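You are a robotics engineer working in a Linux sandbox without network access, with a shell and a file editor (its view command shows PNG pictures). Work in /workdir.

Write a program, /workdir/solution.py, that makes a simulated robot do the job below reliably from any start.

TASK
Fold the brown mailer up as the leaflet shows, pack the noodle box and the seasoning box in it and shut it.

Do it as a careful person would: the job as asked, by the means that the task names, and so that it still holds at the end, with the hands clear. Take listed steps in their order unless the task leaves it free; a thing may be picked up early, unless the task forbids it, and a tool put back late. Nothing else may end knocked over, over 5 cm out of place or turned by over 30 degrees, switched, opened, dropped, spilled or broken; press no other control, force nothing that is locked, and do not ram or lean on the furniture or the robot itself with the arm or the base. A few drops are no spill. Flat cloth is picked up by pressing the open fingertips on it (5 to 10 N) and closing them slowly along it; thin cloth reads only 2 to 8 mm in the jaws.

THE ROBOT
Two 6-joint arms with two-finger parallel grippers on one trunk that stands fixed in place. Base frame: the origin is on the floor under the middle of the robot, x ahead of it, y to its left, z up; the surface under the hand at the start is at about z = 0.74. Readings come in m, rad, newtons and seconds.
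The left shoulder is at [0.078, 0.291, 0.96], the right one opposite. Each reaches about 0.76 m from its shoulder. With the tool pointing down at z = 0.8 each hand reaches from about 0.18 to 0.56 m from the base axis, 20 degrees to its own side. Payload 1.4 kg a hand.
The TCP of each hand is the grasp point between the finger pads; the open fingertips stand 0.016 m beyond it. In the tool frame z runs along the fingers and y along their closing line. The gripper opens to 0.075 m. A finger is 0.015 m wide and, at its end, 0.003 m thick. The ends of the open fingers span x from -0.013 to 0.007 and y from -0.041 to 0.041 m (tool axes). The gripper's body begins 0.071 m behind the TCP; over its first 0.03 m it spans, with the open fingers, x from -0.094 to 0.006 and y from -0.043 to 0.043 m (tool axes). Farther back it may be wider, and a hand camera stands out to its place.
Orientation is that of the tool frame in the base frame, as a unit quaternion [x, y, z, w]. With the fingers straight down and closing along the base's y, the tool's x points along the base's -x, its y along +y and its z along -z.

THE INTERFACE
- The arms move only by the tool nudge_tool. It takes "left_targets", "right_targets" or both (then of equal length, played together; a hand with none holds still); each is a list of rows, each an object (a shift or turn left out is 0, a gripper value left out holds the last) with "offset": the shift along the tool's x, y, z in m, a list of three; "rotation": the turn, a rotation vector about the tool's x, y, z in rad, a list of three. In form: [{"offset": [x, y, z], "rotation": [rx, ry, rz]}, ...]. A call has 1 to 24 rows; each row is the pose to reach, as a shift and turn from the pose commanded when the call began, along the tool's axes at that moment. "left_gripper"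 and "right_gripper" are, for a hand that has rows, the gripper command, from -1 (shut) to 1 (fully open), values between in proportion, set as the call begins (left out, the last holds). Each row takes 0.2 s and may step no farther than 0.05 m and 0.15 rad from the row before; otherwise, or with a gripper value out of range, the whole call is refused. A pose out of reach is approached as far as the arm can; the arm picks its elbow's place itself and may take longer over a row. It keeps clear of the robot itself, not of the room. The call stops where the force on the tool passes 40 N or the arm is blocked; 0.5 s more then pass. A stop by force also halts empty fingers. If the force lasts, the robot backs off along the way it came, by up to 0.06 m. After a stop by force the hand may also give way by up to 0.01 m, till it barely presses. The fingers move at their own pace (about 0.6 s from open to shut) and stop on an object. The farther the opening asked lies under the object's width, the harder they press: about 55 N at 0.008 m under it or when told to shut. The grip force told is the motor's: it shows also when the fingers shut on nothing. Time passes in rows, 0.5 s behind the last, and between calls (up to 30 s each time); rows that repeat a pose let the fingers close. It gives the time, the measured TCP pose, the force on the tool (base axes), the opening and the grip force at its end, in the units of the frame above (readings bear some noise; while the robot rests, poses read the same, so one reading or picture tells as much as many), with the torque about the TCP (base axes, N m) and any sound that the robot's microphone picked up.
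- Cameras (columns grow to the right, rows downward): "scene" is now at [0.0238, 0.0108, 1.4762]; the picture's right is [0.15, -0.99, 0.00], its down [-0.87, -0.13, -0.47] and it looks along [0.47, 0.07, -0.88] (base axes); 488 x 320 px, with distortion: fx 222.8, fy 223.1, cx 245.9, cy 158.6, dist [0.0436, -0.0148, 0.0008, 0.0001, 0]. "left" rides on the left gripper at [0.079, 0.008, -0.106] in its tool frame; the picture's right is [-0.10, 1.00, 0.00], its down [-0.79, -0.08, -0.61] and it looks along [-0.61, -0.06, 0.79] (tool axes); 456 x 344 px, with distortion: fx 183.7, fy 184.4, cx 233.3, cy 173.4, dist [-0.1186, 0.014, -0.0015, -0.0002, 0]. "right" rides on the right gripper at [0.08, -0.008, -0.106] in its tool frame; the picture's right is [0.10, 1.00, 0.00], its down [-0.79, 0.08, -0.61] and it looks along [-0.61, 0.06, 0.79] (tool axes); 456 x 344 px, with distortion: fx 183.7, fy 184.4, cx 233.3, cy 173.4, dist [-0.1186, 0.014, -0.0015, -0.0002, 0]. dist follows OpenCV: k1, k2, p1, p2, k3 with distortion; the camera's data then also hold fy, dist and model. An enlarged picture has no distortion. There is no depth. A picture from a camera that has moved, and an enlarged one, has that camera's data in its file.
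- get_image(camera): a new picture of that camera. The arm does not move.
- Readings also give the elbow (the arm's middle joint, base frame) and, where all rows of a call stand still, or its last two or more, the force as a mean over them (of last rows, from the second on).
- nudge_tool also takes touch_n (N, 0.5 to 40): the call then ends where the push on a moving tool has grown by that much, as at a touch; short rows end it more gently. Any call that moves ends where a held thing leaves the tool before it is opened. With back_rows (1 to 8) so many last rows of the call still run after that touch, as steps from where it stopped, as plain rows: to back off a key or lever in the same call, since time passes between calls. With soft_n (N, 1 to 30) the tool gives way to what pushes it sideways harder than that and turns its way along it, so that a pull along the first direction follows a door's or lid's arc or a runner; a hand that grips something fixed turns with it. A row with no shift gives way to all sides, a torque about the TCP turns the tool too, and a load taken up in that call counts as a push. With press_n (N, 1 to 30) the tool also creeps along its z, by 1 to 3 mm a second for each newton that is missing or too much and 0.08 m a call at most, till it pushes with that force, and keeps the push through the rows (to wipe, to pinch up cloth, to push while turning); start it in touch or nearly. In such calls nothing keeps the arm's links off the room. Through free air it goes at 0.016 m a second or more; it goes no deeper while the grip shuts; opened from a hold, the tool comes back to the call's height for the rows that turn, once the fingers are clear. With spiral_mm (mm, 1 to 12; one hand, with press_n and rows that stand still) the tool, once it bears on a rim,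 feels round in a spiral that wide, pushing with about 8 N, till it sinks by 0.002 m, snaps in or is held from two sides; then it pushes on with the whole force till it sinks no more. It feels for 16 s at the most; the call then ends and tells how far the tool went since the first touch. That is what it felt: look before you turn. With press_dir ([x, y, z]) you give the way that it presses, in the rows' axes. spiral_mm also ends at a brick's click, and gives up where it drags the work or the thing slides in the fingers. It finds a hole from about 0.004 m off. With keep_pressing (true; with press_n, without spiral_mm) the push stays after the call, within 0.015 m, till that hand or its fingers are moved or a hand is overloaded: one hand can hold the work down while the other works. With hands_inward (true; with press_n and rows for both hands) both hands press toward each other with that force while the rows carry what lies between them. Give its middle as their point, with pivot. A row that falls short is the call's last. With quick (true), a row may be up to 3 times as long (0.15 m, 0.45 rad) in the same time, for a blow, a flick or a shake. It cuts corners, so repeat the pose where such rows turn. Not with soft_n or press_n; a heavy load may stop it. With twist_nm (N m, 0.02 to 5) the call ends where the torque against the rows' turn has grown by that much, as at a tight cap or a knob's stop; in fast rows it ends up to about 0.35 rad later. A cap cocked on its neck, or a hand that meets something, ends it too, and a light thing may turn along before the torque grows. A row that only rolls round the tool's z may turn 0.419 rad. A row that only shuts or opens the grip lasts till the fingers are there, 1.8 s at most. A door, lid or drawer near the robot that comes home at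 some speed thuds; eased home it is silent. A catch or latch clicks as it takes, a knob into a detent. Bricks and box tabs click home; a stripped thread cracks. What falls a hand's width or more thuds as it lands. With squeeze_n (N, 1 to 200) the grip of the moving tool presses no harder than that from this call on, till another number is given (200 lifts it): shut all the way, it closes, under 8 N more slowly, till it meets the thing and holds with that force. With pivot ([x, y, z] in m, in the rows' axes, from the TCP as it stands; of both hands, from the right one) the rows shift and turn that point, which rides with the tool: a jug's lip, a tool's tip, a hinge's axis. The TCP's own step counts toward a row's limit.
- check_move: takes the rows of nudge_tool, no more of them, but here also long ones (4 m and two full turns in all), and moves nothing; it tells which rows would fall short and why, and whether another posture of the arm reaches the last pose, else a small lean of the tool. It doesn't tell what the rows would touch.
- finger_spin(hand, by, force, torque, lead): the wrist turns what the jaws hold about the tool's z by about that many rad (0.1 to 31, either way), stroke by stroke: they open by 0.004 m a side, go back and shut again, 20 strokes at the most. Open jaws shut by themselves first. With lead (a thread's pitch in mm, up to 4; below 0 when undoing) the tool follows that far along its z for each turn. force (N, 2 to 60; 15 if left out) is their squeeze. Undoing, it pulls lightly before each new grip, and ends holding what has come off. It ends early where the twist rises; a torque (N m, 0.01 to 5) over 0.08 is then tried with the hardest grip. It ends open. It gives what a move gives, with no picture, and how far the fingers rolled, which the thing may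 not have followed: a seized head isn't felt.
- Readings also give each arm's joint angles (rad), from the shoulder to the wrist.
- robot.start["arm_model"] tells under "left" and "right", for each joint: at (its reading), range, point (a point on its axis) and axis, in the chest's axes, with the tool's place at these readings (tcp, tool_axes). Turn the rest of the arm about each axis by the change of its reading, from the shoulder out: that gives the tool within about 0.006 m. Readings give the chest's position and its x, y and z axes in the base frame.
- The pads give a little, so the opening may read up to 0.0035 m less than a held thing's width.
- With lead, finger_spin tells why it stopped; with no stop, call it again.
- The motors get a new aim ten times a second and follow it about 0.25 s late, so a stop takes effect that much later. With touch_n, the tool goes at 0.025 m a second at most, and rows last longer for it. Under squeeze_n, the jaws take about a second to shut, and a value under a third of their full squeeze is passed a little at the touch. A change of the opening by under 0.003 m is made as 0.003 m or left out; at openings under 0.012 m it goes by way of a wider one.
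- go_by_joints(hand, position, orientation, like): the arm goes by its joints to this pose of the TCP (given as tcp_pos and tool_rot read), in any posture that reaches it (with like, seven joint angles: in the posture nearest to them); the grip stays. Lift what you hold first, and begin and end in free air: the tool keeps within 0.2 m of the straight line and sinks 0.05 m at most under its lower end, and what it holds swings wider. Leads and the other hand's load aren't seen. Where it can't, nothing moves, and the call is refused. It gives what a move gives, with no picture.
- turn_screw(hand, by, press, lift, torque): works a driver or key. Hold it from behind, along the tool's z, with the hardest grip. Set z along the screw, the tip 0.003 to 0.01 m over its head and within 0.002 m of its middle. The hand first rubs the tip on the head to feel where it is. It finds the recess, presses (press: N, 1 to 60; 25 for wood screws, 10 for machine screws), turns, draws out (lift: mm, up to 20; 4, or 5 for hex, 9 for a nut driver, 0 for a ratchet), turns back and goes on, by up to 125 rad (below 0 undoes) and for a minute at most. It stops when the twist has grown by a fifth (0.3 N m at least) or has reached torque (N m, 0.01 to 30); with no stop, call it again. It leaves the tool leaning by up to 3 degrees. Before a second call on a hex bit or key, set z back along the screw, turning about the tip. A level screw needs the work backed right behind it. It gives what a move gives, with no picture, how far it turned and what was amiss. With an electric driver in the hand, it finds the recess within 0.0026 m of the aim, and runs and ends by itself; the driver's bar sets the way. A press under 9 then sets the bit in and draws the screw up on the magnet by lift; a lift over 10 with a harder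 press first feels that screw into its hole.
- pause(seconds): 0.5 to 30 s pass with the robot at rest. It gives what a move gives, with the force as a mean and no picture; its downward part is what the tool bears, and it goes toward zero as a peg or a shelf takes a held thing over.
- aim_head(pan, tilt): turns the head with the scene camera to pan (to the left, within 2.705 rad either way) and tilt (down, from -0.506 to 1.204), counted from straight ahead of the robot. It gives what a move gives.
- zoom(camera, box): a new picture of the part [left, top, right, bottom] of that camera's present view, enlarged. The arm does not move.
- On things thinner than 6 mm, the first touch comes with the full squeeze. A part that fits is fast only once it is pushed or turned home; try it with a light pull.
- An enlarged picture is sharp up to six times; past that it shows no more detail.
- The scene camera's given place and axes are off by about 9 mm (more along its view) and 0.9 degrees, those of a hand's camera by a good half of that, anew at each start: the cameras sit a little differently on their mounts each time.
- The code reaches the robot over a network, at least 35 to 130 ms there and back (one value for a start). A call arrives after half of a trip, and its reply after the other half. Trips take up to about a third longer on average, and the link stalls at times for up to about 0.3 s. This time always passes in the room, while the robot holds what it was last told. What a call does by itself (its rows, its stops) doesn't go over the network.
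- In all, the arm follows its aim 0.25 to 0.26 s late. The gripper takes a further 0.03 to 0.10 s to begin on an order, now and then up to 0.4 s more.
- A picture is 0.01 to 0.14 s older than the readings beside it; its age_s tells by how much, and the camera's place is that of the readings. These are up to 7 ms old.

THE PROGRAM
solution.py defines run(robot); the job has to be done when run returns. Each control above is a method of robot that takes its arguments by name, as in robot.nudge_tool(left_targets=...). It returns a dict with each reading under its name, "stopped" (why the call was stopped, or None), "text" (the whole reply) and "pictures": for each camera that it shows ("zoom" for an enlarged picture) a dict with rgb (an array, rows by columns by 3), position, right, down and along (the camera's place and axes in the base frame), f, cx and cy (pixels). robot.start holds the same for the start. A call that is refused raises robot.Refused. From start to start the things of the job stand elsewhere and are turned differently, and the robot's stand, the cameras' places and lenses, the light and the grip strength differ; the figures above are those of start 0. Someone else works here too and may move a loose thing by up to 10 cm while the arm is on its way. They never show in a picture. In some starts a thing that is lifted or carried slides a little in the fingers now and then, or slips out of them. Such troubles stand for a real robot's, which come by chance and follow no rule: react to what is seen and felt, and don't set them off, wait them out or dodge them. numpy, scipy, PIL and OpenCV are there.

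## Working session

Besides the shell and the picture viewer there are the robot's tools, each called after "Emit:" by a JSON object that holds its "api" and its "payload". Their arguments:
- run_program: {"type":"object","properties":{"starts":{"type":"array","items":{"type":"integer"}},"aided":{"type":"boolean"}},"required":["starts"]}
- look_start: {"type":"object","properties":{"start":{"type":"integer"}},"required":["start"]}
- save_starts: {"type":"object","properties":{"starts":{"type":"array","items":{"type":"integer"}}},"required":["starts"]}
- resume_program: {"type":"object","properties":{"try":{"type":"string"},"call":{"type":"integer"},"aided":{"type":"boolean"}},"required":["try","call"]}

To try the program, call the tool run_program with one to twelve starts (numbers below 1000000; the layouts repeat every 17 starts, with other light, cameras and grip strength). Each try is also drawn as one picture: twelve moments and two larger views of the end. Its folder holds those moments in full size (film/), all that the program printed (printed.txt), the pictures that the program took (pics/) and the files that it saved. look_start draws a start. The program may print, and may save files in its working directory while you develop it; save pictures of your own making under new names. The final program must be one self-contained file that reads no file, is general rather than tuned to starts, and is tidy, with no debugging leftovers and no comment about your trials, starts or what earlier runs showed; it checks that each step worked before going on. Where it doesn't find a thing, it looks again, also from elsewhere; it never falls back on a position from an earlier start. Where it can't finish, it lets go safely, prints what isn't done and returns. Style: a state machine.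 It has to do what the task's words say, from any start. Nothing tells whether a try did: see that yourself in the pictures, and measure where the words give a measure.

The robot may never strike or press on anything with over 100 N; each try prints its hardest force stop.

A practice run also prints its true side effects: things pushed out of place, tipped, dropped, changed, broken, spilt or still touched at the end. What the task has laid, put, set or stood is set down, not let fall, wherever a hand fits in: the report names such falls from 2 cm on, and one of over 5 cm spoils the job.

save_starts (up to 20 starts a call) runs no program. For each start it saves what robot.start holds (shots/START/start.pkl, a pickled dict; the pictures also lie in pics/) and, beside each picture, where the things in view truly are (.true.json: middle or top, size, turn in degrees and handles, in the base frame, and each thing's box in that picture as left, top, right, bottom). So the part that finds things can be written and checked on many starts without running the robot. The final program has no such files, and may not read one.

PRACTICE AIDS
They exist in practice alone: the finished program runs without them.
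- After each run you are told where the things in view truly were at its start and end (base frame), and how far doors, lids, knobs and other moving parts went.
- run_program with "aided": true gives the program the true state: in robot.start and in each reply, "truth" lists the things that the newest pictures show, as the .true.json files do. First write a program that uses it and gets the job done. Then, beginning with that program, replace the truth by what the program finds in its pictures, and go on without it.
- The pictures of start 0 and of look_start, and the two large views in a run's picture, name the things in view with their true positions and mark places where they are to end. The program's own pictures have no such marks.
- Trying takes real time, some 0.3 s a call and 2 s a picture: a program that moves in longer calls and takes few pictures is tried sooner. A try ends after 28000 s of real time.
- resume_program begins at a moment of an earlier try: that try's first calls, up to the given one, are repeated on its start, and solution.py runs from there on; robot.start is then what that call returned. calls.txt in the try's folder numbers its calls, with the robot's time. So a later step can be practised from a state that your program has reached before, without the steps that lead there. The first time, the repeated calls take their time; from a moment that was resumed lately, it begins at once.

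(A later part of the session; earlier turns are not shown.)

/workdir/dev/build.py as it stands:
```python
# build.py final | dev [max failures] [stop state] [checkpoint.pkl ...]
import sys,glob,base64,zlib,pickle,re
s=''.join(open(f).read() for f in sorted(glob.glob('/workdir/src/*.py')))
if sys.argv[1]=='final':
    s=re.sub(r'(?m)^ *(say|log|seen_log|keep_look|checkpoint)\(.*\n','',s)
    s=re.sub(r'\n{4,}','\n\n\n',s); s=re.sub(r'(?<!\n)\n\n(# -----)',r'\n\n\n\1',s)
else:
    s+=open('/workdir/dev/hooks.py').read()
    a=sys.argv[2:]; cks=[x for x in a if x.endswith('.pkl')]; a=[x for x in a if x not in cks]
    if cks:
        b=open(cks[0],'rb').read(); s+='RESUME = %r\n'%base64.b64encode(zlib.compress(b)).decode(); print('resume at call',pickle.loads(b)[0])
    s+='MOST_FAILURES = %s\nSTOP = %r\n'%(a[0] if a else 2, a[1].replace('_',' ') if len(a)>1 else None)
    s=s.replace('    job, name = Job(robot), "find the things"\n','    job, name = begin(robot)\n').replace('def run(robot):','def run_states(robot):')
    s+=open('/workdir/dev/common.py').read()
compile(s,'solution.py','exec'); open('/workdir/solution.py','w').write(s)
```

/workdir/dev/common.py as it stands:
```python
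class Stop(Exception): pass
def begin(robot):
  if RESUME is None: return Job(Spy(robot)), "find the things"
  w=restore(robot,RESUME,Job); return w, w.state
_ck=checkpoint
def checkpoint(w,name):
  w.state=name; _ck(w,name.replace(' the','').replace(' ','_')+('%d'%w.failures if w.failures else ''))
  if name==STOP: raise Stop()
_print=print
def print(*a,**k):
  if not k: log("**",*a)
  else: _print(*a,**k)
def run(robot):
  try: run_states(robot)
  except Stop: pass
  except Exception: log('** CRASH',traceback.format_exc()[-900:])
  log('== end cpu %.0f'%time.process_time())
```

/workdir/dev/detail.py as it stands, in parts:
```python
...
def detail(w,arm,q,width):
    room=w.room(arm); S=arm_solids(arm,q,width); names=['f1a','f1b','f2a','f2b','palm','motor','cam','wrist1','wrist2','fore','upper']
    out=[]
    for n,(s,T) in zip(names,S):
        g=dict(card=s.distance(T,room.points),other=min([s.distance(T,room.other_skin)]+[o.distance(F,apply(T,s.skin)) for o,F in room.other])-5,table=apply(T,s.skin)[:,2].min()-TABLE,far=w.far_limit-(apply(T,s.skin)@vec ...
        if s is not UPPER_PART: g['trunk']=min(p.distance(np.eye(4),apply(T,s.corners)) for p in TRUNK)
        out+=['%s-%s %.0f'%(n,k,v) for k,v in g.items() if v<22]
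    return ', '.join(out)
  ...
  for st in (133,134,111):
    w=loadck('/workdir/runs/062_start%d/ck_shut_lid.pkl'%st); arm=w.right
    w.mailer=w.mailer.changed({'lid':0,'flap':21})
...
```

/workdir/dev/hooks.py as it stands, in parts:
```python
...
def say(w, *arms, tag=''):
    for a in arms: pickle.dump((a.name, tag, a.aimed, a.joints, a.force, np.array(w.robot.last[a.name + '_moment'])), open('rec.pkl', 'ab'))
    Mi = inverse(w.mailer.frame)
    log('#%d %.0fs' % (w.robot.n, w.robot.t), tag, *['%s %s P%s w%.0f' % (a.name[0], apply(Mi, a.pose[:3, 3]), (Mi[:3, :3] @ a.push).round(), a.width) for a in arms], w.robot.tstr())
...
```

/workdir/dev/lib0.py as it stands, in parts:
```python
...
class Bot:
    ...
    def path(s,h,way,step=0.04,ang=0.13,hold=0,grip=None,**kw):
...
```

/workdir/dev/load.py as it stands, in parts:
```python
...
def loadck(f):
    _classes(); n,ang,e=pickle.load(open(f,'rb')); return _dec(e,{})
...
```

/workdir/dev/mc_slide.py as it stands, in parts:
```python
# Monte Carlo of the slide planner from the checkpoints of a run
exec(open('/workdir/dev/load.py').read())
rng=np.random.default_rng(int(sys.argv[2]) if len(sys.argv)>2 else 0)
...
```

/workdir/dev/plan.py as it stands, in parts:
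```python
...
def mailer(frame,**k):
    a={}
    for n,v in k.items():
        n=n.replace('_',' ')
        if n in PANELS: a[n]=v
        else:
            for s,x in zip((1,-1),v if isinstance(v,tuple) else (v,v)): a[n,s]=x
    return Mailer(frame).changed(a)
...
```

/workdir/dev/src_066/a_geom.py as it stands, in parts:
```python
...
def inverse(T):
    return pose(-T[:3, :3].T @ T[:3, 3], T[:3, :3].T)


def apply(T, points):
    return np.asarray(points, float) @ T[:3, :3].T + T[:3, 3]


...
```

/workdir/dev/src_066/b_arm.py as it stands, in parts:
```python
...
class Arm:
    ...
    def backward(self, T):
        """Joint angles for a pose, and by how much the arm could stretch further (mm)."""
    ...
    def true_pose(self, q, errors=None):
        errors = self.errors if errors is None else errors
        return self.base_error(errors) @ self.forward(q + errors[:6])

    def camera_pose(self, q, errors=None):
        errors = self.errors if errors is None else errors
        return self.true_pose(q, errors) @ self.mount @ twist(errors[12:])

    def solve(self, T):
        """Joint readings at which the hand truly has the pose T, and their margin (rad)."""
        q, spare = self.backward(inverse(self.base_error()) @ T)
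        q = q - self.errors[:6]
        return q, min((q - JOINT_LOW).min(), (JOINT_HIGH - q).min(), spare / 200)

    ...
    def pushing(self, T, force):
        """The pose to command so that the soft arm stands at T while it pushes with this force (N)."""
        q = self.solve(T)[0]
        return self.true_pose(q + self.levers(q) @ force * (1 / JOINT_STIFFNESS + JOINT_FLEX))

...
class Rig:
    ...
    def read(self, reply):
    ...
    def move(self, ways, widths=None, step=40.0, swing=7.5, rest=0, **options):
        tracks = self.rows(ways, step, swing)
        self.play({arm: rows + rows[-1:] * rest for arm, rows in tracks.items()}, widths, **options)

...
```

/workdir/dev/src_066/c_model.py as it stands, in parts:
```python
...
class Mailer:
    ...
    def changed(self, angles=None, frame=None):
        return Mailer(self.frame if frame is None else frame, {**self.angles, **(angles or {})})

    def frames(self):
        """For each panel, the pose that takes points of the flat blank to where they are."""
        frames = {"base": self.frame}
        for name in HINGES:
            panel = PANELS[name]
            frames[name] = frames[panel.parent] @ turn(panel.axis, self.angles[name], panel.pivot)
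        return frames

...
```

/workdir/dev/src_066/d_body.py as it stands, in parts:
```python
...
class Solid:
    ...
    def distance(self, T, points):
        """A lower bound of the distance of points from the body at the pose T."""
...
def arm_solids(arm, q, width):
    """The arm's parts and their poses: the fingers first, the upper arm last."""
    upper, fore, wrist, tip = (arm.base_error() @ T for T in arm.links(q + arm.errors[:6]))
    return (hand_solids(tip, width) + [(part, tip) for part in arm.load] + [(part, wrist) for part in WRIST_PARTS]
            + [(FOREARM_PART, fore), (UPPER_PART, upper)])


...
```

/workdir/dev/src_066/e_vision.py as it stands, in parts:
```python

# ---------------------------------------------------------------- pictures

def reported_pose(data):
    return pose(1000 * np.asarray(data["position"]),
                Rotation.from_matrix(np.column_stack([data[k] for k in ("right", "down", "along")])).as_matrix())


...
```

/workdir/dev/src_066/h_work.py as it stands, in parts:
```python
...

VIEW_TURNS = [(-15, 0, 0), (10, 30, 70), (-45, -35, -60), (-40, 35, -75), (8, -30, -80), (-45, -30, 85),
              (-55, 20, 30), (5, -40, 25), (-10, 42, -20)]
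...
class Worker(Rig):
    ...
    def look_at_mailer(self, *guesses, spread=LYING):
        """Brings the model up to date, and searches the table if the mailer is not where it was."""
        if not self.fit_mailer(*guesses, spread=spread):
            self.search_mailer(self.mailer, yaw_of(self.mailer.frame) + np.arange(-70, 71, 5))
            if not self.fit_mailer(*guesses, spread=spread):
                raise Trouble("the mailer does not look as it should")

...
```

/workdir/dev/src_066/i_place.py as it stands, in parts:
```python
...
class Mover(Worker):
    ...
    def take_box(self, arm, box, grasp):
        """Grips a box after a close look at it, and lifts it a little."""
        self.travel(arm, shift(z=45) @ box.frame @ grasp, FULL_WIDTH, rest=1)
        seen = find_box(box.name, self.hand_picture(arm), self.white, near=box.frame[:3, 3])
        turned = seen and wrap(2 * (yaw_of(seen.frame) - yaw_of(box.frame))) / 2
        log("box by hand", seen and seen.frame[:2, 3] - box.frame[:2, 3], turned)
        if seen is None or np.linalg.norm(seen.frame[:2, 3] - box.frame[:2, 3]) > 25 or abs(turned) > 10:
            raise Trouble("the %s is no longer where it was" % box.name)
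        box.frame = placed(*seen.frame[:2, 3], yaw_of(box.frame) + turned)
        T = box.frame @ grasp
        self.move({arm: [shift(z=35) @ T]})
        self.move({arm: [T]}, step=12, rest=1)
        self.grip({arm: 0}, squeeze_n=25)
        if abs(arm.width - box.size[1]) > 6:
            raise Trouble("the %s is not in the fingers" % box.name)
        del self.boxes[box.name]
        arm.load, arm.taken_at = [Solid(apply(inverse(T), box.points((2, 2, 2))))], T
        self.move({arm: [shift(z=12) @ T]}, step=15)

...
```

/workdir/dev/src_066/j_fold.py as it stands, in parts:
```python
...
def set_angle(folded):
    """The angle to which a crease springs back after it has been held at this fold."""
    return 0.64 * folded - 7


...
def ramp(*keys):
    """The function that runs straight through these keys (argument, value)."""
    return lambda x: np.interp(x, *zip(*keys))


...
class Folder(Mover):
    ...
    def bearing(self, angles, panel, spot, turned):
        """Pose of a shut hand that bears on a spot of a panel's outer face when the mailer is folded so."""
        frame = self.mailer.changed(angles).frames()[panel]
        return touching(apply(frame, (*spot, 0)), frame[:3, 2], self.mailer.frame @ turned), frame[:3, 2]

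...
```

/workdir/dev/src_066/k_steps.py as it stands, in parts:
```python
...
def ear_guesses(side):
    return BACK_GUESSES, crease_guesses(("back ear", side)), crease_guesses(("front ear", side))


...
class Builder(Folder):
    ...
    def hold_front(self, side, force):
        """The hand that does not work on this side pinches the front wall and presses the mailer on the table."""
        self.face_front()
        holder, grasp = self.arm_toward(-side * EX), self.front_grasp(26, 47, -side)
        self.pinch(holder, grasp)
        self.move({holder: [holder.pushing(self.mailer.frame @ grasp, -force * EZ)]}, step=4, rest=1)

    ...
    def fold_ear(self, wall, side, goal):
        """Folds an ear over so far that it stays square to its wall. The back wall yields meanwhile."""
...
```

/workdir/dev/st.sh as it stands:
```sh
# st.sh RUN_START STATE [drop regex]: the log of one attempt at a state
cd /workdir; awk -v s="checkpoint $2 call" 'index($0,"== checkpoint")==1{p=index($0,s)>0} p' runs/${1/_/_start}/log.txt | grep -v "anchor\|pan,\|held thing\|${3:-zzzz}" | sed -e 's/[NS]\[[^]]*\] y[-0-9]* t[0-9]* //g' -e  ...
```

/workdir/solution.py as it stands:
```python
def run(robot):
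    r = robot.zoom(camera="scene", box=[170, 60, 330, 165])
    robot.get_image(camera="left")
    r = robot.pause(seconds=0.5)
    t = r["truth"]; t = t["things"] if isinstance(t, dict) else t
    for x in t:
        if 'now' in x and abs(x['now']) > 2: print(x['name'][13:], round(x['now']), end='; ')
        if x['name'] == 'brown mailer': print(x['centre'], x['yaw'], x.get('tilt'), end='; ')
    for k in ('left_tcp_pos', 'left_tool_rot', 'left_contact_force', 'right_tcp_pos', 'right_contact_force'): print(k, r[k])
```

```bash
cd /workdir && cat > dev/replay.py <<'EOF'
# replay.py RUN_START [stop state] : replays a try's pictures through the dev solution with ideal arms; log and checkpoints go to /tmp/rp
# (needs shots/START/start.pkl and a dev build of the same decisions)
import os,sys,pickle,glob,json,re,shutil,cv2
run=sys.argv[1]; d='/workdir/runs/'+run.replace('_','_start'); start=run.split('_')[1]
shutil.rmtree('/tmp/rp',ignore_errors=True); os.makedirs('/tmp/rp'); os.chdir('/tmp/rp')
G={}; exec(compile(open(os.environ.get('SOL','/workdir/solution.py')).read(),'solution.py','exec'),G); np=G['np']
files=[f for f in sorted(glob.glob(d+'/pics/*.png')) if not os.path.basename(f).startswith('000')]
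calls=[l.split() for l in open(d+'/calls.txt')]; pcalls=[int(c[0]) for c in calls if c[-1] in('zoom','get_image')]
assert len(files)==len(pcalls),(len(files),len(pcalls))
def load(f):
    x=json.load(open(f[:-4]+'.json')); x={k:np.array(v) if isinstance(v,list) else v for k,v in x.items()}; x['rgb']=cv2.imread(f)[:,:,::-1].copy(); return x
kind=lambda f:f[:-4].split('_')[-1]
class End(G['Stop']): pass
W=[]
def nextpic(k):
    if not files: raise End()
    f=files.pop(0); W[0].robot.n=pcalls.pop(0)-1
    if kind(f)!=k: G['log']('DIVERGED',f,k); raise End()
    x=load(f); G['LAST']=f
    if k in('left','right'):
        a=getattr(W[0],k); a.joints=a.backward(G['reported_pose'](x)@G['inverse'](a.mount))[0]
    return {'text':'','pictures':{k:x}}
class R:
    Refused=KeyError; start=pickle.load(open(f'/workdir/shots/{start}/start.pkl','rb'))
    def get_image(s,camera): return nextpic(camera)
    def zoom(s,camera,box): return nextpic('zoom')
    def __getattr__(s,n): return lambda **k:{'text':''}
w=G['Job'](G['Spy'](R())); W.append(w)
def play(s,tracks,widths=None,**o):
    s.clicks+=1
    for a,r in tracks.items(): a.aimed=a.joints=r[-1]
    for a,x in (widths or {}).items(): a.width=max(x,3.0) if not (o.get('squeeze_n')==25 and x==0 and a.width>70) else 51.0
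G['Rig'].play=play; G['Rig'].read=lambda s,r:None; G['Rig'].anchor=lambda s,a:setattr(a,'adrift',False); G['say']=lambda *a,**k:None
G['Arm'].push=property(lambda s:np.array([0,0,-20.])); G['Arm'].pushing=lambda s,T,f:T
G['Arm'].pose=property(lambda s:s.true_pose(s.joints))
def view_pose(s,arm,turns,chance):
    k=G['VIEW_TURNS'].index(turns); own=[f for f in files[:k+1] if kind(f)==arm.name]
    if len(own)<=k: return None
    return arm.backward(G['reported_pose'](load(own[k]))@G['inverse'](arm.mount))[0]
G['Worker'].view_pose=view_pose
tr=G['Worker'].travel
def travel(s,arm,goal,width=None,rest=0,keep=18):
    arm.aimed=arm.joints=goal if goal.ndim==1 else arm.solve(goal)[0]
    if width is not None: arm.width=max(width,0.0)
G['Worker'].travel=travel
G['begin']=lambda r:(w,'find the things'); G['STOP']=sys.argv[2].replace('_',' ') if len(sys.argv)>2 else None
if os.environ.get('HOOK'): exec(open(os.environ['HOOK']).read())
G['run'](None); print(open('log.txt').read())
EOF
python3 dev/build.py dev 4 && cp solution.py /tmp/dev066.py && timeout 500 python3 dev/replay.py 066_208 | cut -c1-200
```

```text
== checkpoint find_things call 0 t 0 
== checkpoint calibrate_cameras call 14 t 0 
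   look#15 0.96 n246  
calibrated 11 table 340.0 -590.0 745.0 830.0
== checkpoint make_room call 42 t 0 
   look#43 0.96 n242  
box by hand None None
** CRASH raceback (most recent call last):
  File "solution.py", line 2270, in run_states
    state.step(job)
    ~~~~~~~~~~^^^^^
  File "solution.py", line 1453, in make_room
    self.clear_box(name, taken)
    ~~~~~~~~~~~~~~^^^^^^^^^^^^^
  File "solution.py", line 1439, in clear_box
    self.take_box(arm, box, grasp)
    ~~~~~~~~~~~~~^^^^^^^^^^^^^^^^^
  File "solution.py", line 1388, in take_box
    raise Trouble("the %s is no longer where it was" % box.name)
Trouble: the seasoning box is no longer where it was

During handling of the above exception, another exception occurred:

Traceback (most recent call last):
  File "solution.py", line 2367, in run
    try: run_states(robot)
         ~~~~~~~~~~^^^^^^^
  File "solution.py", line 2272, in run_states
    except (Trouble, robot.Refused) as trouble:
                     ^^^^^^^^^^^^^
AttributeError: 'NoneType' object has no attribute 'Refused'

== end cpu 5
```

```bash
cd /workdir && sed -i "s/G\['run'\](None)/G['run'](R())/" dev/replay.py && grep -h "box by hand" runs/06[23]_start*/log.txt | cut -c1-60 | head -70 | paste - - - | column -t -s$'\t'; bash dev/st.sh 062_106 make_room
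```

```text
== checkpoint make_room call 41 t 63 M[534, 195] y151 
 look#42 0.95 n256 off[3 3] 0.5 
box by hand [-0.5 -4.4] -0.052760411344621616bash: column: command not found
```

```bash
cd /workdir && timeout 550 python3 dev/replay.py 066_213 | cut -c1-200
```

```text
== checkpoint find_things call 0 t 0 
== checkpoint calibrate_cameras call 13 t 0 
   look#14 0.95 n255  
calibrated 13 table 280.0 -685.0 690.0 755.0
== checkpoint make_room call 43 t 0 
   look#44 0.95 n251  
box by hand [2.  1.8] 0.22986653679528501
box by hand [1.8 0.1] -0.6814170868711074
== checkpoint slide_blank call 70 t 0 
   look#71 0.95 n250  
   look#74 0.94 n161  
drag [  0.   0. -20.]
drag [  0.   0. -20.]
drag [  0.   0. -20.]
drag [  0.   0. -20.]
lag [0. 0.] [  0.   0. -20.]
   look#82 0.95 n220  
   look#84 0.96 n171  
   look#87 0.95 n141  
drag [  0.   0. -20.] [  0.   0. -20.]
drag [  0.   0. -20.] [  0.   0. -20.]
drag [  0.   0. -20.] [  0.   0. -20.]
drag [  0.   0. -20.] [  0.   0. -20.]
lag [0. 0.] [0. 0.] [  0.   0. -20.] [  0.   0. -20.]
   look#98 0.94 n195  
   look#100 0.94 n160  
   look#102 0.94 n145  
drag [  0.   0. -20.] [  0.   0. -20.]
drag [  0.   0. -20.] [  0.   0. -20.]
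drag [  0.   0. -20.] [  0.   0. -20.]
drag [  0.   0. -20.] [  0.   0. -20.]
lag [0. 0.] [0. 0.] [  0.   0. -20.] [  0.   0. -20.]
   look#114 0.93 n195  
== checkpoint calibrate_arms call 114 t 0 
   look#115 0.94 n199  
calibrated 18 table 280.0 -685.0 690.0 755.0
== checkpoint lift_edges call 156 t 0 
   look#157 0.94 n198  
   look#161 0.96 n115  
   look#163 0.93 n101  
   look#174 0.92 n195  T=23/0
   look#175 0.92 n195  T=23/0
   look#176 0.91 n193  T=23/0
   look#179 0.94 n166  T=23/0
   look#181 0.92 n124  T=23/0
   look#190 0.92 n194  F=21/0 T=23/0
   look#191 0.92 n194  F=20/0 T=23/0
== checkpoint fold_back_wall call 191 t 0 
   look#192 0.90 n190  F=20/0 T=23/0
   look#195 0.90 n159  F=20/0 T=22/0
   look#197 0.89 n153  F=19/0 T=22/0
   look#205 0.91 n172  F=18/0 B=54/0 T=25/0
   look#221 0.89 n214  F=17/0 B=88/0 T=21/0 Rbe=-18/0 Lbe=-22/0
== checkpoint fold_front_wall call 221 t 0 
   look#222 0.92 n220  F=16/0 B=88/0 T=21/0 Rbe=-18/0 Lbe=-22/0
   look#225 0.95 n93  F=16/0 B=88/0 T=21/0 Rbe=-17/0 Lbe=-22/0
   look#227 0.95 n106  F=16/0 B=88/0 T=21/0 Rbe=-17/0 Lbe=-22/0
   look#249 0.89 n219  F=88/0 B=87/0 T=21/0 Rfe=-16/0 Rbe=-17/0 Lfe=-16/0 Lbe=-22/0
== checkpoint fold_right_ears call 249 t 0 
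   look#250 0.91 n223  F=88/0 B=87/0 T=21/0 Rfe=-17/0 Rbe=-17/0 Lfe=-17/0 Lbe=-22/0
   look#252 0.91 n32  F=88/0 B=88/0 T=21/0 Rfe=-17/0 Rbe=-16/0 Lfe=-17/0 Lbe=-22/0
   look#256 0.94 n249  F=90/0 B=87/0 T=23/0 Rfe=-16/0 Rbe=-17/0 Lfe=-16/0 Lbe=-18/0
   look#262 0.92 n334  F=88/0 B=87/0 T=23/0 Rfe=-17/0 Rbe=-17/0 Lfe=-16/0 Lbe=-17/0
   look#264 0.96 n276  F=88/0 B=87/0 T=23/0 Rfe=-17/0 Rbe=-16/0 Lfe=-16/0 Lbe=-17/0
   look#268 0.91 n240  F=88/0 B=86/0 T=23/0 Rfe=-16/0 Rbe=-17/0 Lfe=-16/0 Lbe=-17/0
   look#282 0.89 n217  F=89/0 B=73/0 T=23/0 Rfe=-17/0 Rbe=94/0 Lfe=-16/0 Lbe=-17/0
   look#295 0.87 n214  F=88/0 B=73/0 T=23/0 Rfe=96/0 Rbe=94/0 Lfe=-16/0 Lbe=-17/0
   look#299 0.95 n227  F=88/0 B=90/0 T=23/0 Rfe=96/0 Rbe=94/0 Lfe=-16/0 Lbe=-17/0
== checkpoint fold_left_ears call 299 t 0 
   look#306 0.93 n315  F=88/0 B=89/0 T=23/0 Rfe=96/0 Rbe=93/0 Lfe=-16/0 Lbe=-17/0
   look#308 0.96 n260  F=88/0 B=89/0 T=23/0 Rfe=96/0 Rbe=93/0 Lfe=-16/0 Lbe=-17/0
   look#312 0.95 n234  F=89/0 B=89/0 T=23/0 Rfe=96/0 Rbe=93/0 Lfe=-16/0 Lbe=-17/0
   look#326 0.86 n202  F=89/0 B=64/0 T=23/0 Rfe=96/0 Rbe=93/0 Lfe=-16/0 Lbe=65/0
   look#340 0.84 n204  F=89/0 B=56/0 T=23/0 Rfe=96/0 Rbe=93/0 Lfe=-16/0 Lbe=94/0
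   look#344 0.96 n239  F=89/0 B=74/0 T=23/0 Rfe=96/0 Rbe=93/0 Lfe=-16/0 Lbe=95/0
   look#357 0.88 n207  F=89/0 B=74/0 T=23/0 Rfe=96/0 Rbe=93/0 Lfe=95/0 Lbe=93/0
   look#361 0.96 n234  F=89/0 B=74/0 T=23/0 Rfe=96/0 Rbe=93/0 Lfe=95/0 Lbe=95/0
   look#365 0.95 n232  F=89/0 B=74/0 T=23/0 Rfe=96/0 Rbe=93/0 Lfe=96/0 Lbe=94/0
** Trouble in 'fold the left ears': the ears do not stay square
   look#374 0.97 n256  F=89/0 B=74/0 T=23/0 Rfe=96/0 Rbe=93/0 Lfe=96/0 Lbe=94/0
   look#377 0.96 n316  F=88/0 B=74/0 T=23/0 Rfe=95/0 Rbe=93/0 Lfe=96/0 Lbe=93/0
== checkpoint fold_left_ears1 call 377 t 0 
   look#378 0.96 n313  F=89/0 B=74/0 T=24/0 Rfe=95/0 Rbe=93/0 Lfe=95/0 Lbe=92/0
   look#380 0.96 n257  F=89/0 B=74/0 T=23/0 Rfe=95/0 Rbe=93/0 Lfe=96/0 Lbe=93/0
   look#384 0.97 n233  F=89/0 B=74/0 T=23/0 Rfe=95/0 Rbe=93/0 Lfe=98/0 Lbe=94/0
   look#388 0.95 n229  F=89/0 B=74/0 T=23/0 Rfe=95/0 Rbe=93/0 Lfe=99/0 Lbe=94/0
   look#392 0.95 n228  F=90/0 B=74/0 T=23/0 Rfe=95/0 Rbe=93/0 Lfe=99/0 Lbe=93/0
   look#396 0.95 n229  F=90/0 B=74/0 T=23/0 Rfe=95/0 Rbe=93/0 Lfe=96/0 Lbe=93/0
** Trouble in 'fold the left ears': the ears do not stay square
   look#405 0.97 n256  F=89/0 B=74/0 T=23/0 Rfe=95/0 Rbe=93/0 Lfe=96/0 Lbe=94/0
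   look#408 0.96 n315  F=88/0 B=74/0 T=23/0 Rfe=95/0 Rbe=93/0 Lfe=95/0 Lbe=93/0
== checkpoint fold_left_ears2 call 408 t 0 
   look#409 0.96 n314  F=89/0 B=74/0 T=24/0 Rfe=95/0 Rbe=93/0 Lfe=95/0 Lbe=92/0
   look#411 0.96 n257  F=89/0 B=74/0 T=23/0 Rfe=95/0 Rbe=93/0 Lfe=96/0 Lbe=93/0
   look#415 0.96 n233  F=90/0 B=73/0 T=23/0 Rfe=95/0 Rbe=93/0 Lfe=95/0 Lbe=94/0
   look#419 0.95 n229  F=90/0 B=74/0 T=23/0 Rfe=95/0 Rbe=93/0 Lfe=95/0 Lbe=94/0
   look#423 0.95 n231  F=90/0 B=74/0 T=23/0 Rfe=95/0 Rbe=93/0 Lfe=96/0 Lbe=95/0
   look#427 0.97 n233  F=90/0 B=74/0 T=23/0 Rfe=95/0 Rbe=93/0 Lfe=95/0 Lbe=95/0
** Trouble in 'fold the left ears': the ears do not stay square
   look#436 0.96 n255  F=89/0 B=74/0 T=23/0 Rfe=95/0 Rbe=93/0 Lfe=95/0 Lbe=94/0
   look#439 0.96 n316  F=89/0 B=74/0 T=23/0 Rfe=95/0 Rbe=93/0 Lfe=95/0 Lbe=93/0
== checkpoint fold_left_ears3 call 439 t 0 
   look#440 0.96 n315  F=89/0 B=74/0 T=24/0 Rfe=95/0 Rbe=93/0 Lfe=95/0 Lbe=92/0
   look#442 0.96 n257  F=89/0 B=74/0 T=23/0 Rfe=95/0 Rbe=93/0 Lfe=95/0 Lbe=94/0
   look#446 0.97 n235  F=89/0 B=73/0 T=23/0 Rfe=95/0 Rbe=93/0 Lfe=95/0 Lbe=94/0
   look#450 0.96 n234  F=89/0 B=74/0 T=23/0 Rfe=95/0 Rbe=93/0 Lfe=95/0 Lbe=94/0
   look#454 0.96 n234  F=89/0 B=74/0 T=23/0 Rfe=95/0 Rbe=93/0 Lfe=95/0 Lbe=95/0
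   look#458 0.95 n232  F=89/0 B=74/0 T=23/0 Rfe=95/0 Rbe=93/0 Lfe=95/0 Lbe=94/0
** Trouble in 'fold the left ears': the ears do not stay square
   look#467 0.96 n255  F=88/0 B=74/0 T=23/0 Rfe=95/0 Rbe=93/0 Lfe=96/0 Lbe=94/0
   look#470 0.95 n313  F=88/0 B=74/0 T=23/0 Rfe=95/0 Rbe=94/0 Lfe=96/0 Lbe=93/0
** Not done: fold the left ears, fold the right side, fold the left side, pack the noodle box, pack the seasoning box, fold the right wing, fold the left wing, shut the lid
== end cpu 63
```

```bash
cd /workdir && python3 - <<'EOF'
import pickle
n,a,e=pickle.load(open('/tmp/rp/ck_fold_left_ears.pkl','rb')); pickle.dump((305,a,e),open('/workdir/runs/066_start213/ck_fold_left_ears.pkl','wb'))
EOF
cat > dev/x8.py <<'EOF'
# experiment: detailed back-ear fold
def _bend(self, arm, hinge, spot, turned, start, goal, seconds=10.0, effort=None, give=None):
    effort = effort or ramp((start, 0), (start + 30, 2))
    def at(angle):
        angles = {hinge: angle, **({PANELS[hinge].parent: give(angle)} if give else {})}
        return self.bearing(angles, hinge, spot(angle) if callable(spot) else spot, turned(angle))
    brisk = min(goal, 130)
    A = np.linspace(start, brisk, int((brisk - start) / 9) + 2)
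    stages = [A[:9], A[9:12], A[12:15], A[15:]]
    stages += [[angle] for angle in np.linspace(brisk, goal, int(np.ceil((goal - brisk) / 4)) + 1)[1:]]
    for angles in stages:
        if len(angles):
            self.move({arm: [arm.pushing(at(a)[0], effort(a) * at(a)[1]) for a in angles]}, step=12, rest=1)
            say(self, arm, tag="a=%.0f plan %s" % (angles[-1], apply(inverse(self.mailer.frame), at(angles[-1])[0][:3, 3])))
    self.read(self.robot.pause(seconds=seconds))
    say(self, arm, tag="held")
    self.move({arm: [at(a)[0] for a in np.linspace(goal, set_angle(goal) - 16, 7)]}, step=15)
    say(self, arm, tag="released")
    self.mailer = self.mailer.changed({hinge: set_angle(goal)})
Folder.bend = _bend
def _step(job):
    job.hold_front(-1, 14)
    job.look_at_mailer(*ear_guesses(-1))
    job.fold_ear("back", -1, 156)
    job.look_at_mailer(*ear_guesses(-1))
    raise Stop()
STATES["fold the left ears"].step = _step
EOF
cat > dev/xb.sh <<'EOF'
# xb.sh CK EXPERIMENT.py : dev build resumed from CK with an experiment appended
cd /workdir; python3 dev/build.py dev 1 $1 && cat $2 >> solution.py && python3 -m py_compile solution.py
EOF
bash dev/xb.sh runs/066_start213/ck_fold_left_ears.pkl dev/x8.py
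```

```text
resume at call 305
```

Emit:
{"api": "resume_program", "payload": {"try": "066_start213", "call": 305, "aided": true}}

```text
start 213: the program ran to its end; ended at 679 s after 24 calls; force stops 0; side effects: kit box front is still touched; picture: runs/069_start213/film.png
truly, at the start (base frame, m): brown mailer middle [0.46, 0.088, 0.741], turned -150.0 degrees; noodle box middle [0.475, 0.331, 0.751], turned -151.0 degrees; brown mailer inside top [0.462, 0.084, 0.743], turned -150.0 degrees; seasoning box middle [0.428, -0.321, 0.749], turned -12.0 degrees; brown mailer right back ear middle [0.399, -0.05, 0.741], turned to 0.0 degrees (shut 90.0, open 0.0); brown mailer right inner wall middle [0.287, -0.012, 0.741], turned to -0.0 degrees (shut 90.0, open 0.0); brown mailer right wall top middle [0.317, 0.006, 0.741], turned to -0.0 degrees (shut 90.0, open 0.0); brown mailer right lid wing middle [0.454, -0.123, 0.741], turned to 0.0 degrees (shut 90.0, open 0.0); brown mailer right outer wall middle [0.347, 0.023, 0.741], turned to -0.0 degrees (shut 90.0, open 0.0); brown mailer right front ear middle [0.31, 0.105, 0.741], turned to -0.0 degrees (shut 90.0, open 0.0); brown mailer back wall middle [0.505, 0.009, 0.741], turned to -0.0 degrees (shut 90.0, open 0.0); brown mailer lid middle [0.549, -0.068, 0.741], turned to -0.0 degrees (shut 90.0, open 0.0); brown mailer tuck flap middle [0.592, -0.142, 0.741], turned to -0.0 degrees (shut 90.0, open 0.0); brown mailer front wall middle [0.415, 0.166, 0.741], turned to 0.0 degrees (shut 90.0, open 0.0); brown mailer left lid wing middle [0.645, -0.013, 0.741], turned to 0.0 degrees (shut 90.0, open 0.0); brown mailer left back ear middle [0.609, 0.071, 0.741], turned to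 0.0 degrees (shut 90.0, open 0.0)
truly, at the end (base frame, m): brown mailer middle [0.383, 0.001, 0.741], turned -92.0 degrees; noodle box middle [0.467, 0.465, 0.751], turned -179.0 degrees; brown mailer inside top [0.387, 0.001, 0.743], turned -92.0 degrees; brown mailer front wall middle [0.323, 0.002, 0.773], turned to 89.5 degrees (shut 90.0, open 0.0); brown mailer right front ear middle [0.347, -0.091, 0.772], turned to 95.8 degrees (shut 90.0, open 0.0); brown mailer left wall top middle [0.387, 0.165, 0.742], turned to -0.1 degrees (shut 90.0, open 0.0); brown mailer left inner wall middle [0.388, 0.2, 0.742], turned to 0.0 degrees (shut 90.0, open 0.0); brown mailer left outer wall middle [0.386, 0.131, 0.742], turned to 0.1 degrees (shut 90.0, open 0.0); brown mailer left back ear middle [0.443, 0.109, 0.779], turned to 56.0 degrees (shut 90.0, open 0.0); brown mailer left front ear middle [0.319, 0.123, 0.772], turned to -16.3 degrees (shut 90.0, open 0.0); brown mailer right outer wall middle [0.379, -0.129, 0.742], turned to 0.4 degrees (shut 90.0, open 0.0); brown mailer right back ear middle [0.434, -0.094, 0.781], turned to 92.9 degrees (shut 90.0, open 0.0); brown mailer left lid wing middle [0.511, 0.107, 0.843], turned to 0.2 degrees (shut 90.0, open 0.0); brown mailer back wall middle [0.459, -0.001, 0.768], turned to 56.7 degrees (shut 90.0, open 0.0); brown mailer right wall top middle [0.378, -0.164, 0.742], turned to -0.1 degrees (shut 90.0, open 0.0); brown mailer right inner wall middle [0.377, -0.198, 0.742], turned to -0.1 degrees (shut 90.0, open 0.0)
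truly, parts that move: brown mailer right back ear turns from 90 (shut) to 0 (open) degrees: 0 at the start, -34 to 155.5 on the way, 92.9 at the end; brown mailer right inner wall turns from 90 (shut) to 0 (open) degrees: -0 at the start, -0.1 to -0 on the way, -0.1 at the end; brown mailer right wall top turns from 90 (shut) to 0 (open) degrees: -0 at the start, -0.1 to -0 on the way, -0.1 at the end; brown mailer right lid wing turns from 90 (shut) to 0 (open) degrees: 0 at the start, 0 to 3.8 on the way, 1.4 at the end; brown mailer right outer wall turns from 90 (shut) to 0 (open) degrees: -0 at the start, -0 to 0.9 on the way, 0.4 at the end; brown mailer right front ear turns from 90 (shut) to 0 (open) degrees: -0 at the start, -33 to 160.2 on the way, 95.8 at the end; brown mailer back wall turns from 90 (shut) to 0 (open) degrees: -0 at the start, -0.1 to 148.3 on the way, 56.7 at the end; brown mailer lid turns from 90 (shut) to 0 (open) degrees: -0 at the start, -0.4 to 11.1 on the way, 0.8 at the end
```

```bash
cd /workdir && cat > dev/lg.sh <<'EOF'
# lg.sh [drop regex]: the newest log, short
cd /workdir; f=$(ls -d runs/*_start* | tail -1)/log.txt; grep -v "anchor\|pan,\|held thing\|${1:-zzzz}" $f | sed -e 's/[NS]\[[^]]*\] y[-0-9]* t[0-9]* //g' -e 's/ [LR]w=9[0-9]//g' -e 's/ t0 / /' -e 's/  */ /g' -e 's/\[ /[/g' -e 's/\. / /g' -e 's/\.\]/]/g' -e 's/\(y-\?[0-9]*\)\.0/\1/' -e 's/, 74[12]\]/]/' -e 's/ [0-9]*s / /' -e 's/ T=2[0-9]$//' -e 's/(the readings.*//' | cut -c1-170
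EOF
bash dev/lg.sh
```

```text
== checkpoint fold_left_ears call 305 t 632 M[382, 1] y-91 
 look#306 0.94 n317 off[-7 3] 0.4 F=88/0 B=89/0 T=23/0 Rfe=96/0 Rbe=93/0 Lfe=-16/0 Lbe=-17/0
 look#308 0.96 n261 off[-7 3] 0.3 Lbe=-17/0
#310 pinch 2.5 r [26.7 -61.1 40.4] P[-1 0 -1] w2 M[381, 1] y-91 Lfe=-16 Rbe=93 Rfe=96
 look#312 0.94 n229 off[-7 4] 0.5 B=89/88 Lfe=-16/-16 Lbe=-17/0
#315 a=40 plan [-129.5 39.9 26 ] l [-132.2 31.3 23.5] P[3 1 1] w0 M[381, 1] y-91 Lbe=45 Lfe=-16 Rbe=93 Rfe=96
#316 a=67 plan [-116.1 26.2 26.3] l [-114.7 5.8 26.3] P[8 6 -6] w0 M[382, 1] y-91 B=86 Lbe=59 Lfe=-16 Rbe=93 Rfe=96
#317 a=94 plan [-97.5 20.3 26.5] l [-91.2 2.6 27.4] P[8 9 -9] w0 M[382, 0] y-92 B=80 Lbe=75 Lfe=-16 Rbe=93 Rfe=96
#318 a=130 plan [-72.7 31.2 30.5] l [-62.4 22.6 35.1] P[14 18 -23] w0 M[382, 0] y-92 B=66 Lbe=107 Lfe=-16 Rbe=93 Rfe=96
#319 a=134 plan [-70.8 33.1 30.7] l [-58.8 28.5 37 ] P[9 14 -18] w0 M[382, 0] y-92 B=61 Lbe=111 Lfe=-16 Rbe=93 Rfe=96
#320 a=137 plan [-68.9 35.1 30.8] l [-57.4 33.3 38.7] P[8 13 -17] w0 M[382, 0] y-92 B=57 Lbe=112 Lfe=-16 Rbe=93 Rfe=96
#321 a=141 plan [-67.2 37.2 30.9] l [-56.6 40.2 41 ] P[10 16 -21] w0 M[382, 0] y-92 B=51 Lbe=113 Lfe=-16 Rbe=93 Rfe=96
#322 a=145 plan [-65.5 39.4 30.9] l [-55.8 42.4 41.2] P[10 16 -21] w0 M[382, 0] y-92 B=50 Lbe=114 Lfe=-16 Rbe=93 Rfe=96
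#323 a=149 plan [-64 41.4 30.6] l [-55.2 44.9 41.6] P[10 17 -23] w0 M[382, 0] y-92 B=47 Lbe=115 Lfe=-16 Rbe=93 Rfe=96
#324 a=152 plan [-62.7 43.1 30.2] l [-54.2 46.5 41.5] P[10 17 -21] w0 M[382, 0] y-92 B=46 Lbe=116 Lfe=-16 Rbe=93 Rfe=96
#325 a=156 plan [-61.5 44.9 29.8] l [-52.2 49.7 41.6] P[8 14 -18] w0 M[382, 1] y-92 B=43 Lbe=118 Lfe=-16 Rbe=93 Rfe=96
#326 held l [-52 50.2 41.6] P[7 13 -17] w0 M[383, 1] y-92 B=43 Lbe=118 Lfe=-16 Rbe=93 Rfe=96
#327 released l [-111.9 29.4 28.3] P[1 -2 -0] w0 M[383, 1] y-92 B=55 Lbe=48 Lfe=-16 Rbe=93 Rfe=96
 look#329 0.82 n192 off[-7 3] 0.6 B=56/57 Lfe=-16/-16 Lbe=56/56
== end cpu 5
```

```bash
cd /workdir && cat > /tmp/t.py <<'EOF'
exec(open('/workdir/dev/load.py').read())
w=loadck('runs/066_start213/ck_fold_left_ears.pkl'); a=w.left
f=open('runs/069_start213/rec.pkl','rb'); R=[]
while True:
    try: R.append(pickle.load(f))
    except EOFError: break
M=w.mailer.changed({('back ear',-1):60}); Mi=inverse(M.frame)
names=['f','f','f','f','body','drum','cam','wrist1','wrist2','fore','upper']
for n,tag,aim,q,F,Mo in R:
    if n!='left': continue
    tau=JOINT_STIFFNESS*(aim-q)
    print(tag[:6],'q',np.degrees(q).round(),'tau',tau.round(2),'F',Mi[:3,:3]@F,'M',Mi[:3,:3]@Mo)
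    qq=q-JOINT_FLEX*tau; sol=arm_solids(a,qq,0); fr=M.frames(); o=[]
    for nm,(s,T) in zip(names,sol):
        if nm=='f': continue
        sk=apply(T,s.skin); g=[(sk[:,2].min()-TABLE,'table'),(TRUNK[0].distance(np.eye(4),sk),'plate')]+[(s.distance(T,apply(fr[p],CARD_POINTS[p])),p) for p in NAMES]
        g=min(g,key=lambda x:x[0])
        if g[0]<25: o.append('%s-%s %.0f'%(nm,g[1],g[0]))
    print('       ',o,'cam at',apply(Mi,a.camera_pose(qq)[:3,3]).round())
EOF
python3 /tmp/t.py
```

```text
a=40 p q [  5.  47. 101.  28.  42.  -2.] tau [ 0.72 -0.4  -0.1  -0.33 -0.38  0.28] F [-0.46  5.5  -2.8 ] M [-0.06  0.05  0.  ]
        ["body-('wing', -1) 14", 'upper-plate 24'] cam at [-244.  -49.   94.]
a=67 p q [  8.  36. 124.  -3.  45.  20.] tau [ 1.51 -0.65 -1.49 -1.07  0.41  0.2 ] F [-3.82  1.56 -0.9 ] M [-0.05 -0.06 -0.03]
        ["body-('wing', -1) 9"] cam at [-207.  -99.   92.]
a=94 p q [ 15.  30. 138. -27.  57.  37.] tau [ 0.8  -0.1   0.25 -1.07  0.92  0.13] F [-3.17 -2.73  4.1 ] M [0.13 0.05 0.11]
        ["body-('wing', -1) 0"] cam at [-158. -123.   87.]
a=130  q [ 27.  26. 143. -38.  83.  53.] tau [ 1.31  1.31 -1.91 -0.19  1.19  0.08] F [ 0.23 -3.1   1.5 ] M [-0.04  0.06 -0.1 ]
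        ["body-('wing', -1) 6", "cam-('front ear', -1) 19"] cam at [ -88. -122.   81.]
a=134  q [ 28.  26. 142. -38.  86.  54.] tau [ 0.57  0.35 -1.39  0.1   1.05  0.05] F [ 0.43 -3.4   3.1 ] M [-0.08  0.06 -0.08]
        ["body-('wing', -1) 4", "cam-('front ear', -1) 18"] cam at [ -79. -118.   80.]
a=137  q [ 30.  26. 142. -38.  89.  55.] tau [ 0.38  0.86 -1.7   0.27  0.89  0.07] F [ 0.02 -1.6   2.1 ] M [-0.03  0.04 -0.06]
        ["body-('wing', -1) 4", 'cam-front 16'] cam at [ -72. -115.   79.]
a=141  q [ 30.  26. 141. -37.  92.  56.] tau [ 1.71  1.04 -0.57  0.34  0.83  0.07] F [-0.37 -3.    0.  ] M [ 0.04 -0.04 -0.12]
        ["body-('wing', -1) 0", 'cam-front 15', 'wrist1-flap 25'] cam at [ -65. -109.   80.]
a=145  q [ 32.  26. 140. -36.  95.  57.] tau [ 1.3   2.1  -1.43  0.38  0.72  0.09] F [-0.76 -3.91  2.  ] M [ 0.08  0.01 -0.07]
        ["body-('wing', -1) 2", 'cam-front 14', 'wrist1-flap 24'] cam at [ -59. -107.   79.]
a=149  q [ 32.  27. 140. -36.  96.  57.] tau [ 1.34  2.59 -1.87  0.43  0.68  0.06] F [-0.77 -3.21  5.  ] M [ 0.07  0.05 -0.04]
        ["body-('wing', -1) 0", 'cam-front 13', 'wrist1-flap 22'] cam at [ -57. -105.   79.]
a=152  q [ 32.  27. 139. -35.  96.  57.] tau [ 0.77  3.84 -1.22  0.22  0.6   0.05] F [-1.45 -4.61  3.6 ] M [ 0.05 -0.05 -0.07]
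        ["body-('wing', -1) -1", 'cam-front 12', 'wrist1-flap 20'] cam at [ -55. -103.   79.]
a=156  q [ 32.  27. 138. -35.  96.  57.] tau [ 0.77  3.1  -0.45  0.27  0.63  0.04] F [-1.65 -4.72  4.7 ] M [ 0.05  0.   -0.02]
        ["body-('wing', -1) -3", 'cam-front 10', 'wrist1-flap 18'] cam at [ -53. -100.   79.]
held q [ 32.  27. 138. -35.  96.  57.] tau [0.92 2.76 0.03 0.25 0.63 0.05] F [-0.37 -2.7   3.5 ] M [ 0.06 -0.04 -0.05]
        ["body-('wing', -1) -3", 'cam-front 10', 'wrist1-flap 18'] cam at [ -53. -100.   79.]
releas q [ 10.  33. 130. -17.  52.  27.] tau [ 0.62  1.92 -0.44  0.33 -0.28 -0.14] F [-0.47 -3.1   2.4 ] M [0.09 0.02 0.06]
        ["body-('wing', -1) 7"] cam at [-187.  -93.   84.]
```

```bash
cd /workdir && python3 - <<'EOF'
s=open('dev/x8.py').read()
s=s.replace("stages = [A[:9], A[9:12], A[12:15], A[15:]]","stages = [A[:3], A[3:5], A[5:7], A[7:9], A[9:10], A[10:11], A[11:12], A[12:13], A[13:15], A[15:]]")
s=s.replace('''            say(self, arm, tag="a=%.0f plan''','''            if PICS and 20 < angles[-1] < 80: self.robot.get_image(camera="left")
            say(self, arm, tag="a=%.0f plan''')
s=s.replace('''    self.read(self.robot.pause(seconds=seconds))''','''    if PICS: raise Stop()
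    self.read(self.robot.pause(seconds=seconds))''')
s+="PICS = True\n"
open('dev/x8.py','w').write(s)
EOF
bash dev/xb.sh runs/066_start213/ck_fold_left_ears.pkl dev/x8.py
```

```text
resume at call 305
```

Emit:
{"api": "resume_program", "payload": {"try": "066_start213", "call": 305, "aided": true}}

```text
start 213: the program ran to its end; ended at 670 s after 32 calls; force stops 0; side effects: kit box front is still touched; kit box left back ear is still touched; picture: runs/070_start213/film.png
truly, at the start (base frame, m): brown mailer middle [0.46, 0.088, 0.741], turned -150.0 degrees; noodle box middle [0.475, 0.331, 0.751], turned -151.0 degrees; brown mailer inside top [0.462, 0.084, 0.743], turned -150.0 degrees; seasoning box middle [0.428, -0.321, 0.749], turned -12.0 degrees; brown mailer right back ear middle [0.399, -0.05, 0.741], turned to 0.0 degrees (shut 90.0, open 0.0); brown mailer right inner wall middle [0.287, -0.012, 0.741], turned to -0.0 degrees (shut 90.0, open 0.0); brown mailer right wall top middle [0.317, 0.006, 0.741], turned to -0.0 degrees (shut 90.0, open 0.0); brown mailer right lid wing middle [0.454, -0.123, 0.741], turned to 0.0 degrees (shut 90.0, open 0.0); brown mailer right outer wall middle [0.347, 0.023, 0.741], turned to -0.0 degrees (shut 90.0, open 0.0); brown mailer right front ear middle [0.31, 0.105, 0.741], turned to -0.0 degrees (shut 90.0, open 0.0); brown mailer back wall middle [0.505, 0.009, 0.741], turned to -0.0 degrees (shut 90.0, open 0.0); brown mailer lid middle [0.549, -0.068, 0.741], turned to -0.0 degrees (shut 90.0, open 0.0); brown mailer tuck flap middle [0.592, -0.142, 0.741], turned to -0.0 degrees (shut 90.0, open 0.0); brown mailer front wall middle [0.415, 0.166, 0.741], turned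 to 0.0 degrees (shut 90.0, open 0.0); brown mailer left lid wing middle [0.645, -0.013, 0.741], turned to 0.0 degrees (shut 90.0, open 0.0); brown mailer left back ear middle [0.609, 0.071, 0.741], turned to 0.0 degrees (shut 90.0, open 0.0)
truly, at the end (base frame, m): brown mailer middle [0.381, 0.001, 0.741], turned -91.0 degrees; noodle box middle [0.467, 0.465, 0.751], turned -179.0 degrees; brown mailer inside top [0.385, 0.001, 0.743], turned -91.0 degrees; brown mailer left back ear middle [0.439, 0.073, 0.774], turned to 149.9 degrees (shut 90.0, open 0.0); brown mailer front wall middle [0.322, 0.002, 0.773], turned to 89.7 degrees (shut 90.0, open 0.0); brown mailer right front ear middle [0.347, -0.09, 0.772], turned to 95.8 degrees (shut 90.0, open 0.0); brown mailer back wall middle [0.451, 0.001, 0.771], turned to 69.6 degrees (shut 90.0, open 0.0); brown mailer left outer wall middle [0.383, 0.131, 0.742], turned to 0.1 degrees (shut 90.0, open 0.0); brown mailer left lid wing middle [0.482, 0.111, 0.855], turned to 0.2 degrees (shut 90.0, open 0.0); brown mailer lid middle [0.481, 0.0, 0.855], turned to 1.2 degrees (shut 90.0, open 0.0); brown mailer left wall top middle [0.383, 0.166, 0.742], turned to -0.1 degrees (shut 90.0, open 0.0); brown mailer left front ear middle [0.316, 0.122, 0.772], turned to -16.3 degrees (shut 90.0, open 0.0); brown mailer right back ear middle [0.425, -0.093, 0.779], turned to 92.9 degrees (shut 90.0, open 0.0); brown mailer right outer wall middle [0.38, -0.129, 0.742], turned to 0.4 degrees (shut 90.0, open 0.0); brown mailer left inner wall middle [0.383, 0.201, 0.742], turned to 0.0 degrees (shut 90.0, open 0.0); brown mailer right wall top middle [0.379, -0.163, 0.742], turned to -0.1 degrees (shut 90.0, open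 0.0)
truly, parts that move: brown mailer right back ear turns from 90 (shut) to 0 (open) degrees: 0 at the start, 0 to 93 on the way, 92.9 at the end; brown mailer right inner wall turns from 90 (shut) to 0 (open) degrees: -0 at the start, -0.1 to -0 on the way, -0.1 at the end; brown mailer right wall top turns from 90 (shut) to 0 (open) degrees: -0 at the start, -0.1 to -0 on the way, -0.1 at the end; brown mailer right lid wing turns from 90 (shut) to 0 (open) degrees: 0 at the start, 0 to 1.4 on the way, 1.4 at the end; brown mailer right outer wall turns from 90 (shut) to 0 (open) degrees: -0 at the start, -0 to 0.5 on the way, 0.4 at the end; brown mailer right front ear turns from 90 (shut) to 0 (open) degrees: -0 at the start, -0 to 95.8 on the way, 95.8 at the end; brown mailer back wall turns from 90 (shut) to 0 (open) degrees: -0 at the start, -0 to 88.7 on the way, 69.6 at the end; brown mailer lid turns from 90 (shut) to 0 (open) degrees: -0 at the start, -0 to 1.4 on the way, 1.2 at the end
```

```bash
cd /workdir; bash dev/lg.sh look | sed -e 's/Lfe=-16 Rbe=93 Rfe=96//' -e 's/w0 M.* y-9[0-9]//'; python3 - <<'EOF'
from PIL import Image
import glob
d=sorted(glob.glob('runs/*_start*'))[-1]
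fs=sorted(glob.glob(d+'/pics/*_left.png'))[-6:]
print(fs)
W=Image.new('RGB',(456*3,344*2))
for i,f in enumerate(fs): W.paste(Image.open(f).convert('RGB').crop((114,60,342,232)).resize((456,344),Image.LANCZOS),(456*(i%3),344*(i//3)))
W.save('/tmp/m1.png')
EOF
```

```text
== checkpoint fold_left_ears call 305 t 632 M[382, 1] y-91 
#310 pinch 2.5 r [26.8 -61.6 40 ] P[-1 0 -1] w2 M[381, 1] y-91 
#315 a=-13 plan [-131.2 76 25.1] l [-133.7 72.2 21.9] P[1 0 0]  Lbe=-4 
#316 a=5 plan [-134.5 64.3 25.4] l [-135.9 57.6 23.1] P[0 0 1]  Lbe=16 
#318 a=22 plan [-134 51.7 25.7] l [-136.5 45.2 22.5] P[1 1 2]  Lbe=29 
#320 a=40 plan [-129.5 39.9 26 ] l [-132.7 30.7 22.7] P[4 2 -0]  Lbe=45 
#322 a=49 plan [-125.8 34.6 26.1] l [-127 25.6 25.1] P[4 2 -2]  Lbe=53 
#324 a=58 plan [-121.3 30 26.2] l [-121.1 22.1 27.1] P[6 2 -4]  Lbe=61 
#326 a=67 plan [-116.1 26.1 26.3] l [-116.2 18.5 26.9] P[8 3 -6]  B=87 Lbe=68 
#328 a=76 plan [-110.3 23.2 26.4] l [-110.1 16 26.8] P[8 4 -6]  B=86 Lbe=76 
#329 a=94 plan [-97.5 20.3 26.4] l [-97.1 14.3 26 ] P[9 5 -9]  B=85 
#330 a=130 plan [-72.7 31.2 30.5] l [-72.2 27.9 28.9] P[3 4 -4]  B=81 Lbe=125 
#331 a=134 plan [-70.8 33 30.7] l [-70.4 31.9 30.5] P[5 6 -8]  B=79 Lbe=129 
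#332 a=137 plan [-68.9 35.1 30.8] l [-67.6 36.5 32.9] P[5 6 -8]  B=75 Lbe=133 
#333 a=141 plan [-67.2 37.2 30.9] l [-64 40.4 35.1] P[3 5 -7]  B=72 Lbe=138 
#334 a=145 plan [-65.5 39.4 30.8] l [-63 42.9 35.3] P[5 8 -11]  B=72 Lbe=141 
#335 a=149 plan [-64 41.4 30.6] l [-61.4 45.1 36.6] P[6 9 -12]  B=70 Lbe=144 
#336 a=152 plan [-62.7 43.1 30.2] l [-61.2 47.6 36.3] P[7 10 -14]  B=70 Lbe=147 
#337 a=156 plan [-61.5 44.9 29.8] l [-60 49 34.3] P[5 8 -10]  B=70 Lbe=150 
== end cpu 3
['runs/070_start213/pics/363_left.png', 'runs/070_start213/pics/365_left.png', 'runs/070_start213/pics/367_left.png', 'runs/070_start213/pics/369_left.png', 'runs/070_start213/pics/371_left.png', 'runs/070_start213/pics/373_left.png']
```

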